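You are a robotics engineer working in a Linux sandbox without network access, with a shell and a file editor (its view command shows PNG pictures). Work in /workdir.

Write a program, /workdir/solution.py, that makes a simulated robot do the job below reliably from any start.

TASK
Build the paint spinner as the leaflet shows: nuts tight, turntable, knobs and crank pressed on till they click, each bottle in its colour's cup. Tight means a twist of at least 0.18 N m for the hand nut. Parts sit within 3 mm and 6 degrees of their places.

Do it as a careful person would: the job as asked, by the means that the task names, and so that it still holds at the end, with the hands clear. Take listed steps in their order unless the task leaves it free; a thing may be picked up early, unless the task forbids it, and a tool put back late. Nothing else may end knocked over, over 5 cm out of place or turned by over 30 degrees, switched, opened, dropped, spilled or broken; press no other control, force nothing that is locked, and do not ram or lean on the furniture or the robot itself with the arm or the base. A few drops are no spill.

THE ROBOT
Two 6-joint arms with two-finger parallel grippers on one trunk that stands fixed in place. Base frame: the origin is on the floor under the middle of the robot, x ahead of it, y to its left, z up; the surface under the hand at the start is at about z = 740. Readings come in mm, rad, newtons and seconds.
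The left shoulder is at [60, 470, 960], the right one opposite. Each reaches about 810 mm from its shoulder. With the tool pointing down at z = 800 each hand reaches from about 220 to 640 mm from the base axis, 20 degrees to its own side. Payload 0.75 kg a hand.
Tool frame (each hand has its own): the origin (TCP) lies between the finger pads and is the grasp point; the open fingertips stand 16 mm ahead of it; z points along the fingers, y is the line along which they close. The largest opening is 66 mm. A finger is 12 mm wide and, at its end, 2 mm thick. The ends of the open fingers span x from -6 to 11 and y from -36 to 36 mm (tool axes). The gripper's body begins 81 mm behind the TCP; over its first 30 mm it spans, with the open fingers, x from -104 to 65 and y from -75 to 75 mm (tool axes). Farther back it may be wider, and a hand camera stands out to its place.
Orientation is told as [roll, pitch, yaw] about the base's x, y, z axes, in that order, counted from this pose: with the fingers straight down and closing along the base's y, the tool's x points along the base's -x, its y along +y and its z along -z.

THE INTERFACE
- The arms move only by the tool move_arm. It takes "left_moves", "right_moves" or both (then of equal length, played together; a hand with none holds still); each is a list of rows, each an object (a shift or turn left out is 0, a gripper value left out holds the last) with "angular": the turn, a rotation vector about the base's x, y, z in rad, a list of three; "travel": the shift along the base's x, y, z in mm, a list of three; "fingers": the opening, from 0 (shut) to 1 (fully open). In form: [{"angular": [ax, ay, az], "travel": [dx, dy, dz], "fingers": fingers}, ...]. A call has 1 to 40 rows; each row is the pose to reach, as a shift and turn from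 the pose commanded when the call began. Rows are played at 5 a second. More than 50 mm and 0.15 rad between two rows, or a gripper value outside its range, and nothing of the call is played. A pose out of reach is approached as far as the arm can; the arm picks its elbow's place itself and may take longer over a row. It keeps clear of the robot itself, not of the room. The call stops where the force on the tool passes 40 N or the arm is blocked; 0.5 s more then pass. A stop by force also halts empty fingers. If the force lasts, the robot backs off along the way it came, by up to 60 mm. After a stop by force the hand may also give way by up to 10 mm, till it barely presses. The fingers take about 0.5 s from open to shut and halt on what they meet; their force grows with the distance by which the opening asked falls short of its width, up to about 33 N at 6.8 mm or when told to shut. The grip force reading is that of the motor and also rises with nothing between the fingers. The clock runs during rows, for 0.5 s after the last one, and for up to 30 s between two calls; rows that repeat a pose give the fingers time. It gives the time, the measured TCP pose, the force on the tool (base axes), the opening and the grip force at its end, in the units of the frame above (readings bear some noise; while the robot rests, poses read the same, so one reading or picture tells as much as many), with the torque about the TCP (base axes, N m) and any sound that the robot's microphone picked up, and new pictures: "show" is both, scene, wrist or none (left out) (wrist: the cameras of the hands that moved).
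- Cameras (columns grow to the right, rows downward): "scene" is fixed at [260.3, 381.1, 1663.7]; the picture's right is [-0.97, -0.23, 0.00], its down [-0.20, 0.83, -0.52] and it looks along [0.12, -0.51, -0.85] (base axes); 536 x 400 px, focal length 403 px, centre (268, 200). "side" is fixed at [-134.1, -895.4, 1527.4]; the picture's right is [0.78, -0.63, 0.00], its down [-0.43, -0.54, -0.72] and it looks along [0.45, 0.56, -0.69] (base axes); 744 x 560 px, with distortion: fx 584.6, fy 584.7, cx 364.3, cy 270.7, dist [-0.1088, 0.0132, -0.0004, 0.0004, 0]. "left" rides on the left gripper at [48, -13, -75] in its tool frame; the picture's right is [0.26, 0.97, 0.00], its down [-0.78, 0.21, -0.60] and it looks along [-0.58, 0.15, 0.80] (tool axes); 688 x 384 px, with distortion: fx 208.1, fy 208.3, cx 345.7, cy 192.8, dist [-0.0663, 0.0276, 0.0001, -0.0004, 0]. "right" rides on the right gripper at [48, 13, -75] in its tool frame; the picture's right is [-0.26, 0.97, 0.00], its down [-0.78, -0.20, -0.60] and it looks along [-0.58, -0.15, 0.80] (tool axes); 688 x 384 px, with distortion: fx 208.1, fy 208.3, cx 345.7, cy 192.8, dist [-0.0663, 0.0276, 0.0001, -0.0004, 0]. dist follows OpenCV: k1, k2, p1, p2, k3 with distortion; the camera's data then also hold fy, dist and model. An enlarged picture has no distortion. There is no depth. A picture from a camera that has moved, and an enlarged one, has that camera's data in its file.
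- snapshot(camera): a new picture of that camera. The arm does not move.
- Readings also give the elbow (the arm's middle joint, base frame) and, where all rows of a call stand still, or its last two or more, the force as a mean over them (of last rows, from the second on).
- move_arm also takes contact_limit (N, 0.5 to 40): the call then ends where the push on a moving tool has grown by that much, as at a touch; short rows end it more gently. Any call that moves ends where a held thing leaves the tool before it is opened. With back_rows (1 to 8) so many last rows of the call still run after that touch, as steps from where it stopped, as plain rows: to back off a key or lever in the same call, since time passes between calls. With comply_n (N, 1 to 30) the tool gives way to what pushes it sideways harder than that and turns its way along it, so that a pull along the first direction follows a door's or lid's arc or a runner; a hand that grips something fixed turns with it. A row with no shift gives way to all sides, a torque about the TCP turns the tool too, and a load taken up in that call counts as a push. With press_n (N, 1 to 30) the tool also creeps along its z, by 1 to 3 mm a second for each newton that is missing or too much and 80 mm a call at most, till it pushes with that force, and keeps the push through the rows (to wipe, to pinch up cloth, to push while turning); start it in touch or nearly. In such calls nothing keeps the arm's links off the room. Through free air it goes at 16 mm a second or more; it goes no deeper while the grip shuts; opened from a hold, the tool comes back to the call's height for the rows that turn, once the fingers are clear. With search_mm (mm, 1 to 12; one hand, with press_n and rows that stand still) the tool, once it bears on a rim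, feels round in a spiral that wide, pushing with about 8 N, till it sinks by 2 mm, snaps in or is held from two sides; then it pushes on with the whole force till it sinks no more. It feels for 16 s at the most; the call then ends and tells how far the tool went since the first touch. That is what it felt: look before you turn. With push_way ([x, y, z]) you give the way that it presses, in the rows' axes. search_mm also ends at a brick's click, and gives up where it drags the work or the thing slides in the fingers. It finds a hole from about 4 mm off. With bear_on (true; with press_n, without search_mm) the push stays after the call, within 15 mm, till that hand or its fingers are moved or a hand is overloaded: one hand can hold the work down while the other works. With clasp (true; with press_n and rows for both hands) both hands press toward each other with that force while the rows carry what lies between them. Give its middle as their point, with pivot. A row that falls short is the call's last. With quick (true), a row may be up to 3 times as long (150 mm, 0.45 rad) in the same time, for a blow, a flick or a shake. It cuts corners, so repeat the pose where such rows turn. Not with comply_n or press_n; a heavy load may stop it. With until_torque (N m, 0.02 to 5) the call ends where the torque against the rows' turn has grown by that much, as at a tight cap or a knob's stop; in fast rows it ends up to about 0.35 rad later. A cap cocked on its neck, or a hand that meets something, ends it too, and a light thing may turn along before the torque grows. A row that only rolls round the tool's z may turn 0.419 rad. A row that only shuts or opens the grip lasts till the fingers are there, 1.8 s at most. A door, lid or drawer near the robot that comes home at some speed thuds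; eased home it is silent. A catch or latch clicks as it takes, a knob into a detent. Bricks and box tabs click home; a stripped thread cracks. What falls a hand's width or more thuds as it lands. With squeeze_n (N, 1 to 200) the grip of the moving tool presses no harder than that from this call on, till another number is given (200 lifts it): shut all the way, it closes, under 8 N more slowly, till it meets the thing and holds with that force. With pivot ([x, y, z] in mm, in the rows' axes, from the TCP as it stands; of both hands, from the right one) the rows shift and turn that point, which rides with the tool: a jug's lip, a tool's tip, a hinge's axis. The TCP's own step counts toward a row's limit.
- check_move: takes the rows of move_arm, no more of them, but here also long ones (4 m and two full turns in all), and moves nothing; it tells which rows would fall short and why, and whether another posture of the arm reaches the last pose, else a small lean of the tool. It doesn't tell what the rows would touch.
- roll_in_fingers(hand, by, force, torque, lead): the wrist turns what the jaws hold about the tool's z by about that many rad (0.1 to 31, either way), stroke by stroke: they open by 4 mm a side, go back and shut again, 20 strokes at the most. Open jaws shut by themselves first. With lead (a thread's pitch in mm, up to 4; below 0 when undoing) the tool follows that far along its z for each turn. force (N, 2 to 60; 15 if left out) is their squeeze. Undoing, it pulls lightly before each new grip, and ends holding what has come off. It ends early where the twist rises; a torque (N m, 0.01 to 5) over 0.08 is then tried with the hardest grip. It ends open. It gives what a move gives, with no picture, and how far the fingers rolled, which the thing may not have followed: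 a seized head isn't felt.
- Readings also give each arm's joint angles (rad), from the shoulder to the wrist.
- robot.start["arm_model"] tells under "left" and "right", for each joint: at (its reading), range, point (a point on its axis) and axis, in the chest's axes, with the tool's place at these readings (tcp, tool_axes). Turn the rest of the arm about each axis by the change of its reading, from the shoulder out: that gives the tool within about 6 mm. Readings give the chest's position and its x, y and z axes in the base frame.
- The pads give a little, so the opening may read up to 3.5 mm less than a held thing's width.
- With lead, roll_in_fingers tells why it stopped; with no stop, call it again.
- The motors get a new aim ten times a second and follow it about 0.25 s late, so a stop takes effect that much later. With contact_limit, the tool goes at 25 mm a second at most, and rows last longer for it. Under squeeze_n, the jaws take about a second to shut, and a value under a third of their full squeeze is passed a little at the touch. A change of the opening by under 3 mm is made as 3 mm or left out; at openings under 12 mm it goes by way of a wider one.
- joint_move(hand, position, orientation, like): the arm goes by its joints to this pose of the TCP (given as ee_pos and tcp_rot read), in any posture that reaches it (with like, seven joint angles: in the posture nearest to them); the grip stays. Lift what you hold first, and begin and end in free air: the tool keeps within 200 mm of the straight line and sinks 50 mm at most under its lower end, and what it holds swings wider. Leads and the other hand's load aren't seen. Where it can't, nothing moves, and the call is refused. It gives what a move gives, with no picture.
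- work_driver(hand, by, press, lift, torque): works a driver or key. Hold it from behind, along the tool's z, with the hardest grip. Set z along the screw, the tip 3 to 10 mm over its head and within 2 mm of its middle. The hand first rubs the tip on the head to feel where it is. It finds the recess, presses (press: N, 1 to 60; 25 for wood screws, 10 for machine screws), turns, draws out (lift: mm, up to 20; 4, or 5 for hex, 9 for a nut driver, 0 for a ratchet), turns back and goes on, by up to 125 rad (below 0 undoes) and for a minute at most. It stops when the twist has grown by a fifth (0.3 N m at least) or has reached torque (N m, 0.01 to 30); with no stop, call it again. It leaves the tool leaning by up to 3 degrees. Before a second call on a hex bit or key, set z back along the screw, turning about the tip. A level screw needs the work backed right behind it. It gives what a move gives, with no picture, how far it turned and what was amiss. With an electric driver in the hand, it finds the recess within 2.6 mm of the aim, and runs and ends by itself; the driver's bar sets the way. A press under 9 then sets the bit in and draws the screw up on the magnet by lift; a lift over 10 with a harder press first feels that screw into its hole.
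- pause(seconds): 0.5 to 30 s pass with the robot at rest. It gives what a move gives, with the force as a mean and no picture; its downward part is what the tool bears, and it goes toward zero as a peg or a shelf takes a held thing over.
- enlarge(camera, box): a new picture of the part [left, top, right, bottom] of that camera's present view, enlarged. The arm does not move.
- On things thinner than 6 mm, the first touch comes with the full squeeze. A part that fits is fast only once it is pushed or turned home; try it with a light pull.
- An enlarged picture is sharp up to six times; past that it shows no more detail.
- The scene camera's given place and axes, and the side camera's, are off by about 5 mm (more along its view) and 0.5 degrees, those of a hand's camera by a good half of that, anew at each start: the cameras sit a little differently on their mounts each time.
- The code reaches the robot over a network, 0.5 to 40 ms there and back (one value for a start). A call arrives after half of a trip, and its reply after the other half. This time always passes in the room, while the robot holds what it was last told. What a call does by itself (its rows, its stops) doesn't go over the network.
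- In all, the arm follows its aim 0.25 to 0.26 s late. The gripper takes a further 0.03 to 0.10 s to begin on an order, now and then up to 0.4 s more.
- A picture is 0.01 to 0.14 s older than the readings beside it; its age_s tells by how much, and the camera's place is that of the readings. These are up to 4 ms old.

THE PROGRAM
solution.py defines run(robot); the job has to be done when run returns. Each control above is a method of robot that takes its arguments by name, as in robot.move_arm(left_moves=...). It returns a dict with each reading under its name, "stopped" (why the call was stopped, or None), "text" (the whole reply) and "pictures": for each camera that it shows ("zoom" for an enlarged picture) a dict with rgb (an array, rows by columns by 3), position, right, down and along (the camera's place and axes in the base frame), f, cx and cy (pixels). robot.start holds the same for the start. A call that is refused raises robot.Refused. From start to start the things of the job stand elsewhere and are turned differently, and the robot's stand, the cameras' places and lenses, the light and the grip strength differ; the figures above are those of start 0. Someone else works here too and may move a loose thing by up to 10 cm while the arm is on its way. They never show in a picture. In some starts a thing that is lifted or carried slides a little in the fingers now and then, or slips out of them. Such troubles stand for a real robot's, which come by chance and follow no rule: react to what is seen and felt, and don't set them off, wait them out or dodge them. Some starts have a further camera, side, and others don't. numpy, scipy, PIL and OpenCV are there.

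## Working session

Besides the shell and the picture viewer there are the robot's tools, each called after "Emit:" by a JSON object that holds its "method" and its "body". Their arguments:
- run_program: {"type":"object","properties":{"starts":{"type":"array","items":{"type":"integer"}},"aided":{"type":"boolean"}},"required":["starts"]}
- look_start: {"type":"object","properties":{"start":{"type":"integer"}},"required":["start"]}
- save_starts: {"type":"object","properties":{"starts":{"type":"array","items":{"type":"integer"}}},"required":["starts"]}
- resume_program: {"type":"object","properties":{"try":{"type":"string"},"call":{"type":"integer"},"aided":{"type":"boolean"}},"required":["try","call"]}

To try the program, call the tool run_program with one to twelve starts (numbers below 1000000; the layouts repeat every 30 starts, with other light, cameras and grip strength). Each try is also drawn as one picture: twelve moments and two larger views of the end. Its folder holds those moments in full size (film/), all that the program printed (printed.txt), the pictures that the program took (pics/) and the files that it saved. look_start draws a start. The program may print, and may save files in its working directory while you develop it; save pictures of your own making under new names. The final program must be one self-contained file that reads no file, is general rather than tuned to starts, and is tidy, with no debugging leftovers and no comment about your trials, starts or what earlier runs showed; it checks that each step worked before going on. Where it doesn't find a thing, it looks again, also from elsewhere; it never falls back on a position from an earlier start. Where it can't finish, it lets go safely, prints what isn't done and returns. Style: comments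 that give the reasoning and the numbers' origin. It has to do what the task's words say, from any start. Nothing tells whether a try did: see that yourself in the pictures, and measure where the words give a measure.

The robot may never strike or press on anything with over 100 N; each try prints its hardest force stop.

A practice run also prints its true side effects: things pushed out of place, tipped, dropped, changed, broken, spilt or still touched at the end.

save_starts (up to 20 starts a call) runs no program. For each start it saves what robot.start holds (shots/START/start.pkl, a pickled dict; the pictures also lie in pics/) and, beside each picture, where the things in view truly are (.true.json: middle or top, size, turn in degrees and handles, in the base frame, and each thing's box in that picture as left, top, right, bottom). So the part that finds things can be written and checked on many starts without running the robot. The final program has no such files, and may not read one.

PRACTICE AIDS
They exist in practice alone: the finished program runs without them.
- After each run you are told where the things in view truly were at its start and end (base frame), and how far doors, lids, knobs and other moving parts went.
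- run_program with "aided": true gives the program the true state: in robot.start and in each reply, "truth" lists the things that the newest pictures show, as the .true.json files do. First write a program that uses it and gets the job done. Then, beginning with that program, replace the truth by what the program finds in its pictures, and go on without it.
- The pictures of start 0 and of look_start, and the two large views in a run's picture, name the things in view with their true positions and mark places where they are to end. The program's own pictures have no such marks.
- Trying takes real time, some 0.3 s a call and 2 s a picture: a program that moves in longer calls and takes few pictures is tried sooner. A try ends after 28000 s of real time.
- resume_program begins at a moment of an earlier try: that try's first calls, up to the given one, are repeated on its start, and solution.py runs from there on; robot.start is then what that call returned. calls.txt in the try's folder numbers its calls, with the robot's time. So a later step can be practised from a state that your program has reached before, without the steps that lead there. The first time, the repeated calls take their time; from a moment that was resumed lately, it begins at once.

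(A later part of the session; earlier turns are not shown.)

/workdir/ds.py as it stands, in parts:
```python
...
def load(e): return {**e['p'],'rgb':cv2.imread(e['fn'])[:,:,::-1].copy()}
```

```bash
cd /workdir && ls exp v | head -120; ls start0/pics; cat tr.py; du -sh runs
```

```text
exp:
cal9.pkl
dbg.py
dev.py
ds.py
e1.py
e2.py
e3.py
e4.py
e5.py
e6.py
e7.py
e8.py
fake.py
g1.py
g2.py
g3.py
g4.py
g5.py
g5f.py
g6.py
g7.py
g8.py
geo.py
h1.py
h2.py
h3.py
h4.py
h5.py
h6.py
h7.py
k0.py
k1.py
kin.pkl
map0.pkl
map11.pkl
map13.pkl
map18.pkl
map20.pkl
map21.pkl
map23.pkl
map27.pkl
map28.pkl
map3.pkl
map7.pkl
map9.pkl
ov.py
p1.py
p2.py
p3.py
p4.py
p5.py
p6.py
p7.py
p8.py
q1.py
q2.py
q3.py
r.py
r1.py
r2.py
rec.py
s1.py
s2.py
s3.py
s4.py
s5.py
sm.py
t1.py
t2.py
t3.py
u1.py
u2.py
u3.py
u4.py
u5.py
u6.py
w1.py

v:
a.jpg
leaf.png
p1.jpg
p11.jpg
sc0.jpg
sc1.jpg
sc2.jpg
000_left.json
000_left.png
000_right.json
000_right.png
000_scene.json
000_scene.png
000_side.json
000_side.png
import json,glob,pickle,numpy as np
def truth(s):
    T={}
    for f in glob.glob(f'/workdir/shots/{s}/pics/*.true.json'):
        for t in json.load(open(f))['things']:
            T[(t['name'],tuple(t['centre']))]=t
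    return [T[k] for k in sorted(T)]
def start(s): return pickle.load(open(f'/workdir/shots/{s}/start.pkl','rb'))
384M	runs
```

```bash
cd /workdir && grep -n "" runs/014_start24/log.txt | sed -n 215,300p | cut -d: -f2- | cut -c1-230
```

```text
491 952s r tighten<drive r35 [ 7.1  2.5 18.7] p[ 524.9 -457.4  824.7] F[ 3. -0. -0.] M[-0.01  0.09 -0.02] w37.4 g0   
492 953s r fingers<tighten r1 [0. 0. 0.] p[ 525.  -457.6  824.7] F[ 2. -0.  0.] M[ 0.03  0.09 -0.02] w0.0 g23 {'squeeze_n': 33}  
493 961s r tighten<drive r40 [-11.6  -4.5 -33.9] p[ 523.4 -459.1  818.8] F[-3.  1. 29.] M[0.04 0.12 0.13] w0.0 g24 {'until_torque': 0.2}  
494 969s r tighten<drive r36 [0. 0. 0.] p[ 526.7 -461.5  819.5] F[ 3. -1. 22.] M[-0.15  0.13  0.13] w0.0 g23 {'until_torque': 0.2}  
# 494 969s stroke 42.33 True 0.13 0.00 [ 8.95 -3.28 11.78]
495 970s r fingers<tighten r1 [0. 0. 0.] p[ 530.3 -467.8  820.3] F[ 7. -4. 19.] M[0.07 0.11 0.01] w35.6 g0   
# 496 970s see base tighten 0.84 d [ 0.44  0.15 -0.45] [ 0.39 -1.28  0.65]
497 974s r tighten<drive r15 [-2.  -0.1 -0.8] p[ 519.2 -446.2  818.9] F[-12.  10.  35.] M[-0.27  0.57 -0.31] w37.4 g1   
498 975s r fingers<tighten r1 [0. 0. 0.] p[ 516.9 -447.7  819. ] F[-14.   8.  35.] M[-0.12  0.11 -0.02] w31.0 g2 {'squeeze_n': 8} stopped in row 1 (right hand): the force on the tool passed its limit at 47 N (the readings are from
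499 979s r tighten<drive r36 [  1.4 -12.8 -10.2] p[ 519.5 -465.8  819.6] F[-1.  1.  4.] M[ 0.1  -0.03 -0.04] w30.2 g0 {'until_torque': 0.12} stopped in row 12 (right hand): the torque grew by the amount asked; the commanded pose i
# 499 979s stroke 43.75 False -0.04 30.20 [ 2.23 -5.78 12.57]
500 980s r fingers<tighten r1 [0. 0. 0.] p[ 519.9 -466.   819.8] F[1. 0. 1.] M[-0.03  0.11 -0.02] w37.2 g0   
# 501 980s see base tighten 0.86 d [0.15 0.08 0.12] [-0.37  0.31 -0.18]
502 983s r tighten<drive r14 [ -1.6   7.6 -12. ] p[ 519.1 -457.7  812.9] F[-3.  0.  0.] M[ 0.04 -0.04 -0.02] w37.2 g0   
503 984s r fingers<tighten r1 [0. 0. 0.] p[ 518.6 -459.4  812.6] F[-3. -0.  3.] M[-0.02  0.07 -0.02] w24.5 g33 {'squeeze_n': 33}  
504 994s r tighten<drive r40 [-1.3 -6.3 -6. ] p[ 518.9 -460.8  811.9] F[-4.  0.  4.] M[ 0.07 -0.3  -0.12] w24.1 g33 {'until_torque': 0.2} stopped in row 25 (right hand): the torque grew by the amount asked; the commanded pose is n
# 504 994s stroke 44.18 False -0.12 24.10 [ 1.66 -0.96  5.47]
505 996s r tighten<drive r3 [-0.1 -4.6 -0. ] p[ 518.9 -460.9  812. ] F[-2.  2.  2.] M[-0.03 -0.09  0.27] w24.1 g33   
# 505 996s twist 0.27 9.75
506 997s r tighten<drive r3 [-0.  -0.9 -0. ] p[ 518.8 -460.9  812. ] F[-0.  2.  2.] M[ 0.   -0.16  0.27] w24.1 g33   
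# 506 997s twist 0.27 9.74
507 998s r tighten<drive r3 [-0.  -0.9 -0. ] p[ 518.7 -460.9  812.1] F[-2.  2.  0.] M[ 0.04 -0.19  0.25] w24.1 g33   
# 507 998s twist 0.25 9.72
508 999s r tighten<drive r3 [-0.  -1.1 -0. ] p[ 518.6 -461.1  812. ] F[-2.  3. -2.] M[ 0.09 -0.01  0.27] w24.1 g33   
# 508 999s twist 0.27 9.71
509 1000s r tighten<drive r3 [-0.  -0.9 -0. ] p[ 518.6 -461.1  812. ] F[ 0.  4. -1.] M[0.03 0.   0.26] w24.1 g33   
# 509 1000s twist 0.26 9.70
510 1001s r tighten<drive r3 [-0. -1. -0.] p[ 518.6 -461.2  812. ] F[-0.  4. -1.] M[0.   0.2  0.23] w24.1 g33   
# 510 1001s twist 0.23 9.68
511 1002s r tighten<drive r3 [-0.  -1.3 -0. ] p[ 518.6 -461.3  812. ] F[0. 4. 1.] M[0.07 0.05 0.25] w24.1 g34   
# 511 1002s twist 0.25 9.67
512 1003s r tighten<drive r3 [-0.  -1.1 -0. ] p[ 518.6 -461.4  812. ] F[0. 6. 1.] M[0.02 0.26 0.28] w24.1 g33   
# 512 1003s twist 0.28 9.65
513 1004s r tighten<drive r3 [-0.  -0.8 -0. ] p[ 518.6 -461.5  812. ] F[-2.  6. -0.] M[ 0.05 -0.28  0.29] w24.2 g33   
# 513 1004s twist 0.29 9.64
514 1006s r tighten<drive r3 [-0.  -0.8 -0. ] p[ 518.6 -461.6  812. ] F[-1.  6. -0.] M[ 0.13 -0.05  0.26] w24.1 g33   
# 514 1006s twist 0.26 9.63
515 1007s r tighten<drive r3 [-0. -1. -0.] p[ 518.6 -461.8  812. ] F[-1.  6. -0.] M[ 0.12 -0.05  0.25] w24.1 g34   
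# 515 1007s twist 0.25 9.62
516 1008s r tighten<drive r3 [-0.1 -1.1 -0. ] p[ 518.5 -461.9  812. ] F[-1.  7. -2.] M[ 0.17 -0.17  0.23] w24.1 g33   
# 516 1008s twist 0.23 9.61
517 1009s r fingers<tighten r1 [0. 0. 0.] p[ 518.6 -474.7  812.1] F[-2.  2. -0.] M[ 0.07 -0.02 -0.01] w37.1 g0   
# 518 1009s see base tighten 0.92 d [-0.12 -0.07  0.3 ] [ 0.42  0.   -0.49]
519 1011s r tighten<drive r8 [ 1.  18.  -4.1] p[ 521.7 -457.8  811.3] F[-0.  0.  0.] M[0.03 0.   0.03] w37.1 g0   
520 1012s r fingers<tighten r1 [0. 0. 0.] p[ 520.6 -459.7  811. ] F[-1. -1.  4.] M[-0.09  0.06  0.03] w24.1 g33   
521 1013s r tighten<drive r40 [-2.7 -1.9 -4.9] p[ 520.7 -459.7  811. ] F[ 0. -0.  1.] M[-0.17  0.17 -0.22] w24.2 g33 {'until_torque': 0.2} stopped in row 3 (right hand): the torque grew by the amount asked; the commanded pose is n
# 521 1013s stroke 44.19 False -0.22 24.20 [ 2.37 -0.09  4.73]
522 1014s r tighten<drive r3 [-0.1 -5.6 -0. ] p[ 520.6 -459.9  811.1] F[ 0.  3. -1.] M[-0.16  0.03  0.33] w24.2 g33   
# 522 1014s twist 0.33 10.18
523 1015s r tighten<drive r3 [-0.  -0.4 -0. ] p[ 520.6 -459.9  811.1] F[-1.  2.  0.] M[ 0.01 -0.21  0.35] w24.2 g33   
# 523 1015s twist 0.35 10.16
524 1016s r fingers<tighten r1 [0. 0. 0.] p[ 520.3 -463.7  811. ] F[-2.  1. -0.] M[ 0.03 -0.1  -0.01] w37.2 g0   
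525 1018s r tighten<drive r6 [ 7.9 -0.3 52.1] p[ 525.7 -464.6  848.8] F[-0.  0. -2.] M[-0.02 -0.1  -0.01] w37.2 g0   
# 526 1018s see base tighten 0.86 d [-0.13 -0.19  0.2 ] [1.09 0.01 1.39]
# 526 1018s CHECKPOINT 8
527 1021s r travel<park r13 [ -7.2  -1.1 239.2] p[ 524.2 -464.4 1106. ] F[-6.  0. -4.] M[ 0.01 -0.09  0.02] w37.2 g0   
528 1029s r swing_to<travel r39 [-267.5 -117.    -2.8] p[ 264.1 -581.2 1105.7] F[ 2. -0.  2.] M[ 0.05  0.1  -0.01] w37.2 g0   
529 1034s l swing_to<travel r20 [ 255.2 -482.1    5.6] p[ 523.2  100.2 1107. ] F[-5.  4. -3.] M[ 0.05  0.07 -0.05] w66.0 g0   
530 1037s l travel<look_from_above r11 [   3.4    0.1 -221.6] p[524.8  99.8 891.6] F[ 2. -0.  2.] M[0.04 0.06 0.01] w66.0 g0   
# 531 1037s see guard inspect 0.94 d [0.01 0.11 0.  ] [-1.26 -0.84 -0.38] at [559.48  48.19 744.97] tilt 0.12
# 531 1037s plan guard 0.69 right 0.07 22.06 [-69.35 -20.86  37.12] None
532 1040s l travel<park r12 [ -5.1   0.6 216.2] p[ 521.7  100.1 1101.5] F[-6.  6. -4.] M[ 0.   -0.09  0.03] w66.0 g0   
533 1044s l swing_to<travel r19 [-257.5  477.7    0.2] p[ 262.1  580.4 1108.8] F[4. 2. 2.] M[ 0.06 -0.07 -0.01] w66.0 g0   
534 1051s r swing_to<travel r27 [183.5 563.1 -34.2] p[ 438.3  -22.  1069. ] F[-4. -5. -3.] M[-0.09  0.08  0.01] w15.2 g0   
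535 1054s r travel<take r14 [  47.2   51.9 -249.8] p[485.4  25.3 817.6] F[-5. -6.  1.] M[-0.1   0.02 -0.01] w15.2 g0   
# 536 1054s see guard take 0.88 d [-0.16  0.02  0.15] [ 1.13 -0.85 -3.64] at [560.64  47.3  741.31] tilt 0.10
537 1055s r approach<take r1 [  0.9  -4.5 -12.5] p[486.5  26.  809.4] F[1. 1. 2.] M[-0.08  0.02  0.01] w15.2 g0   
538 1056s r approach<take r5 [ 3.3  1.6 -4.2] p[488.1  25.4 801.6] F[-5. -5.  1.] M[-0.09  0.1   0.02] w15.2 g0   
539 1058s r take<fetch r7 [  2.9   0.8 -23.2] p[490.2  24.8 778. ] F[-6. -5.  1.] M[-0.11  0.07  0.04] w15.2 g0   
540 1059s r fingers<take r1 [0. 0. 0.] p[491.6  25.9 778.4] F[-7. -6.  2.] M[-0.09 -0.11 -0.06] w2.2 g32   
541 1061s r take<fetch r5 [ 2.9  3.7 35.9] p[490.   24.5 782.5] F[-1. -1. -3.] M[ 0.04 -0.01 -0.05] w2.2 g32   
542 1062s r take<fetch r3 [-1.  -0.7 22. ] p[488.8  23.9 799.8] F[-0. -1. -3.] M[ 0.03 -0.01 -0.04] w2.2 g33   
# 543 1062s see guard check_load 0.85 d [ 0.11 -0.04 -4.7 ] [ 1.   -7.45  0.39] at [558.03  37.77 761.88] tilt 1.19
544 1064s r travel<bring_over r6 [-10.7 -12.2 102.9] p[481.7  18.2 905.6] F[ 2.  0. -2.] M[ 0.04 -0.01 -0.01] w2.2 g33   
545 1069s r swing_to<travel r23 [ -20.9 -291.9  -13.3] p[ 458.7 -271.6  909.6] F[ 4.  4. -2.] M[ 0.04 -0.01 -0.02] w2.2 g33   
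# 547 1069s see base see_host 0.93 d [-0.05  0.02  0.04] [-1.69  1.48 -2.32]
# 547 1069s see bridge see_host 0.91 d [-0.01 -0.09  0.06] [-0.29  0.29  0.47] at [ 520.35 -319.81  781.55] tilt 0.18
# 548 1069s see guard check_load 0.84 d [ 0.12 -0.08  0.03] [ 0.02 -0.06 -0.15] at [ 422.46 -334.04  872.92] tilt 0.27
549 1072s r swing_to<travel r9 [96.8 60.4 -5.3] p[ 556.4 -212.8  913.3] F[-6. -4. -2.] M[ 0.09 -0.13  0.05] w2.2 g33   
550 1073s r travel<bring_over r3 [ -0.5  -0.7 -50.4] p[ 556.4 -212.7  868. ] F[1. 1. 0.] M[ 0.01  0.06 -0.03] w2.2 g33   
# 551 1073s see guard check_load 0.81 d [-0.55 -1.4  -0.32] [ 0.44 -1.09 -5.79] at [ 521.07 -276.04  825.25] tilt 1.85
552 1075s r approach<bring_over r5 [ 3.2  3.  -7.5] p[ 556.9 -212.   856.6] F[-6. -3. -1.] M[-0.04  0.   -0.07] w2.2 g33   
# 552 1075s over [-0.08  0.05 27.01] [-0.23 -0.13  0.04]
553 1076s r sink<work_in r5 [ -2.8  -2.1 -11.3] p[ 556.7 -212.2  848.2] F[-0.  0.  0.] M[-0.04  0.02 -0.03] w2.2 g33   
554 1078s r sink<work_in r5 [ 0.4 -0.2 -8.1] p[ 556.7 -212.   840.4] F[0. 1. 1.] M[-0.01  0.05 -0.06] w2.2 g33   
555 1079s r sink<work_in r5 [-0.2  0.4 -8. ] p[ 557.2 -211.8  833.8] F[1. 1. 2.] M[-0.11  0.07 -0.07] w2.2 g33   
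```

View /workdir/runs/014_start24/film.png

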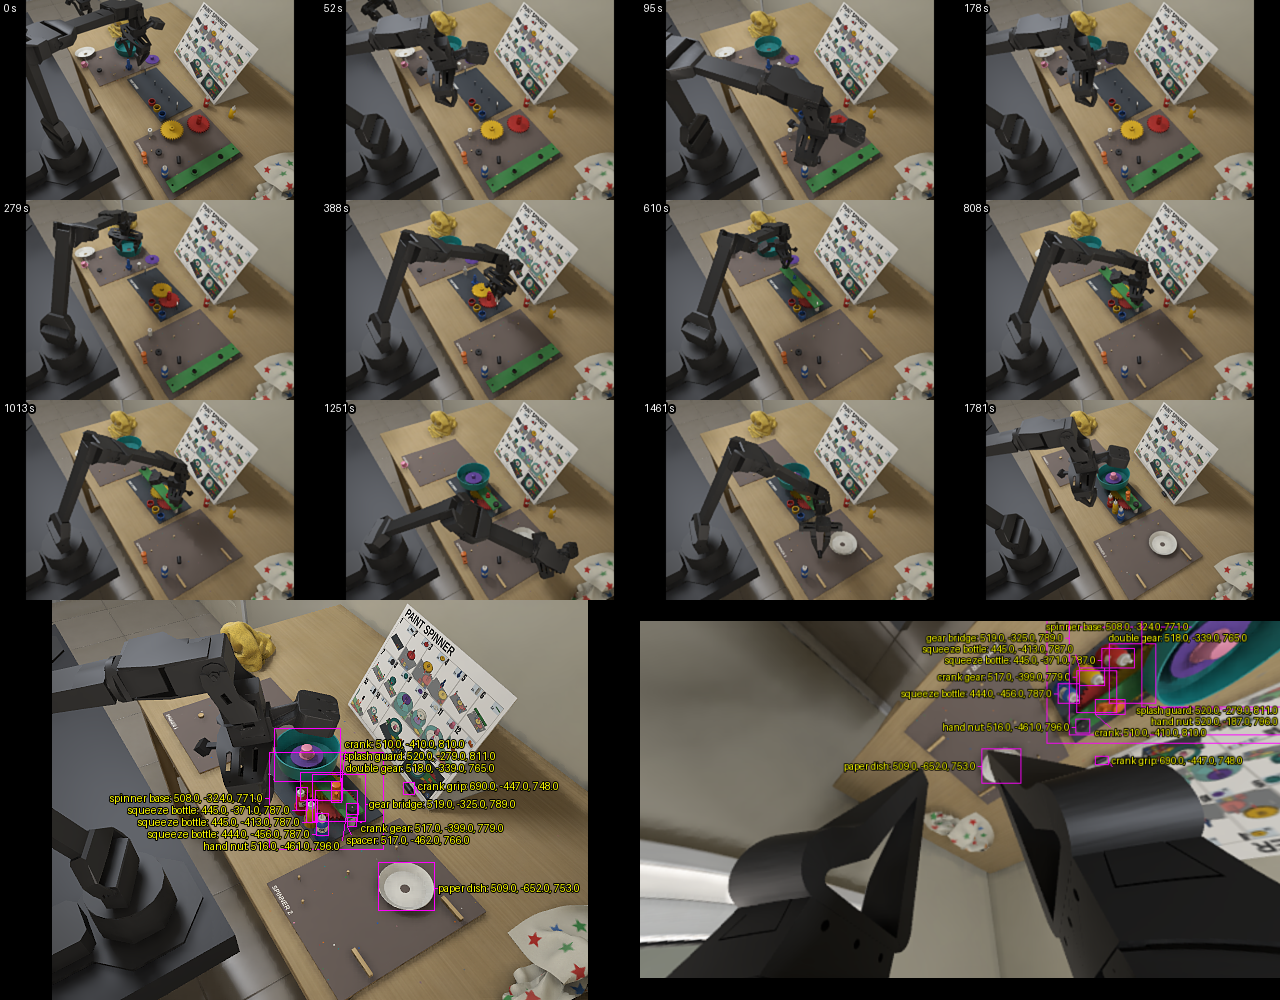

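```bash
cd /workdir && cp -r src src_014 && grep -n "heard" runs/014_start24/log.txt | cut -c1-250; python3 - <<'E'
import pickle
L=pickle.load(open('/workdir/runs/014_start24/log.pkl','rb'))
for n,k,o in L:
    if o.get('heard'): print(o.keys(), repr(o['heard'])); break
E
grep -A32 "over" runs/014_start24/log.txt | awk '$1>=578 && $1<=600 || ($1=="#" && $2>=578 && $2<=600)' | grep -v pressed | cut -c1-200
```

```text
342:589 1120s r push<insert r3 [-3.2 -1.6 -6.6] p[ 522.3 -281.7  824. ] F[ 4. -1. 23.] M[0.16 0.1  0.04] w16.8 g32   heard: snap
524:740 1365s r push<insert r3 [-5.2 -1.9 -8.3] p[ 520.9 -275.7  827.5] F[-1. -1. 18.] M[-0.03 -0.05 -0.03] w23.6 g33   heard: snap
582:785 1426s r push<insert r3 [-5.  -0.7 -8.6] p[ 522.4 -396.9  822.4] F[ 4.  0. 17.] M[-0.18 -0.23 -0.01] w19.8 g34   heard: snap
dict_keys(['stopped', 'text', 't', 'left_ee_pos', 'left_tcp_rot', 'left_force', 'left_mean force', 'left_moment', 'left_grip_width', 'left_finger_force', 'left_joint angles', 'left_elbow', 'right_ee_pos', 'right_tcp_rot', 'right_force', 'right_mean force', 'right_moment', 'right_grip_width', 'right_finger_force', 'right_joint angles', 'right_elbow', "right joints allow a turn about the tool's z of", 'chest position', 'chest axes', 'heard', 'stops so far']) 'snap'
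# 579 1109s see base see_host 0.82 d [ 0.05  0.16 -0.57] [ 1.28 -0.4   0.76]
# 579 1109s see spindle see_host 0.92 d [ 0.04 -0.    0.  ] [-0.2  -0.55 -0.1 ] at [ 522.89 -275.74  747.56] tilt 0.45
# 580 1109s see turntable check_load 0.97 d [ 0.22 -0.17 -0.  ] [0.07 0.24 0.09] at [ 422.07 -332.9   869.19] tilt 0.59
581 1112s r swing_to<travel r8 [105.6  58.9   3.7] p[ 523.7 -282.5  890.7] F[-5. -2.  0.] M[ 0.   -0.11 -0.07] w16.8 g33   
582 1113s r travel<bring_over r3 [ -3.2  -0.  -46.3] p[ 523.7 -282.7  847.9] F[-1.  0.  2.] M[0.   0.06 0.04] w16.8 g33   
# 583 1113s see turntable check_load 0.97 d [ 0.24 -0.03  0.  ] [0.02 0.03 0.07] at [ 523.61 -276.74  825.12] tilt 0.50
584 1114s r approach<bring_over r5 [ -1.   1. -11.] p[ 523.1 -281.2  837. ] F[ 0. -0.  1.] M[0.02 0.1  0.03] w16.8 g33   
# 584 1114s over [ 0.36  0.42 13.44] [ 0.15  0.26 -0.03]
585 1116s r sink<work_in r5 [-0.4 -0.5 -7. ] p[ 522.3 -282.1  829. ] F[1. 0. 1.] M[-0.03  0.11  0.06] w16.8 g33   
586 1117s r sink<work_in r5 [ 4.4  1.2 -4.4] p[ 523.1 -281.3  825.6] F[-6. -3.  6.] M[-0.07  0.19  0.09] w16.8 g33   
# 586 1117s sunk 2.00 [0.32 0.33]
587 1118s r push<insert r3 [-8.9 -2.8 -9.7] p[ 522.6 -281.4  825.5] F[-1. -1. 10.] M[ 0.03 -0.07 -0.06] w16.8 g33   
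588 1119s r push<insert r3 [-3.9 -2.  -8.5] p[ 522.2 -281.6  825.1] F[ 0. -1. 17.] M[ 0.05 -0.02 -0.07] w16.8 g33   
589 1120s r push<insert r3 [-3.2 -1.6 -6.6] p[ 522.3 -281.7  824. ] F[ 4. -1. 23.] M[0.16 0.1  0.04] w16.8 g32   heard: snap
590 1122s r push<insert r3 [ 1.8 -4.4 -3.2] p[ 522.3 -281.8  824.1] F[ 0.  0. 24.] M[0.25 0.13 0.02] w16.8 g33   
591 1123s r push<insert r3 [-3.1 -1.5 -6.1] p[ 522.6 -281.9  824. ] F[ 2.  1. 29.] M[0.19 0.15 0.06] w16.8 g33   
592 1124s r push<insert r3 [-1.3 -0.6 -2.4] p[ 522.8 -282.   823.9] F[ 3.  1. 33.] M[0.25 0.13 0.09] w16.8 g33   
593 1125s r push<insert r3 [1.4 0.3 1.8] p[ 522.8 -282.   823.8] F[-0.  0. 33.] M[ 0.3  -0.07 -0.06] w16.8 g33   
594 1126s r push<bear r3 [ 7.2  3.5 14.6] p[ 522.9 -281.9  823.9] F[-2. -1. 25.] M[ 0.1   0.06 -0.01] w16.8 g33   
595 1127s r push<bear r3 [ 6.7  3.5 14.9] p[ 522.7 -282.   824. ] F[-1.  1.  8.] M[ 0.18  0.   -0.02] w16.8 g33   
596 1128s r push<bear r3 [2.2 1.2 5.3] p[ 522.4 -282.7  824.3] F[-3.  1.  2.] M[0.07 0.02 0.01] w16.8 g33   
597 1129s r push<bear r3 [-2.8  1.3 -2.8] p[ 522.5 -282.6  824.2] F[-0. -0.  6.] M[0.08 0.1  0.04] w16.8 g33   
598 1130s r fingers<let_go r1 [0. 0. 0.] p[ 522.5 -282.7  824.2] F[-2.  0.  5.] M[ 0.01 -0.09 -0.05] w28.6 g0   
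599 1132s r let_go<insert r6 [ 6.4  1.4 48.3] p[ 521.7 -281.7  847. ] F[ 0.  0. -2.] M[ 0.   -0.11 -0.07] w28.8 g0   
# 600 1132s see turntable insert 0.81 d [ 0.29 -0.02 -0.  ] [-0.36 -0.39  0.26] at [ 522.11 -276.15  801.32] tilt 0.29
# 600 1132s seen on seat 0.81 [-0.36 -0.39  0.26] 0.29
# 600 1132s CHECKPOINT 10
```

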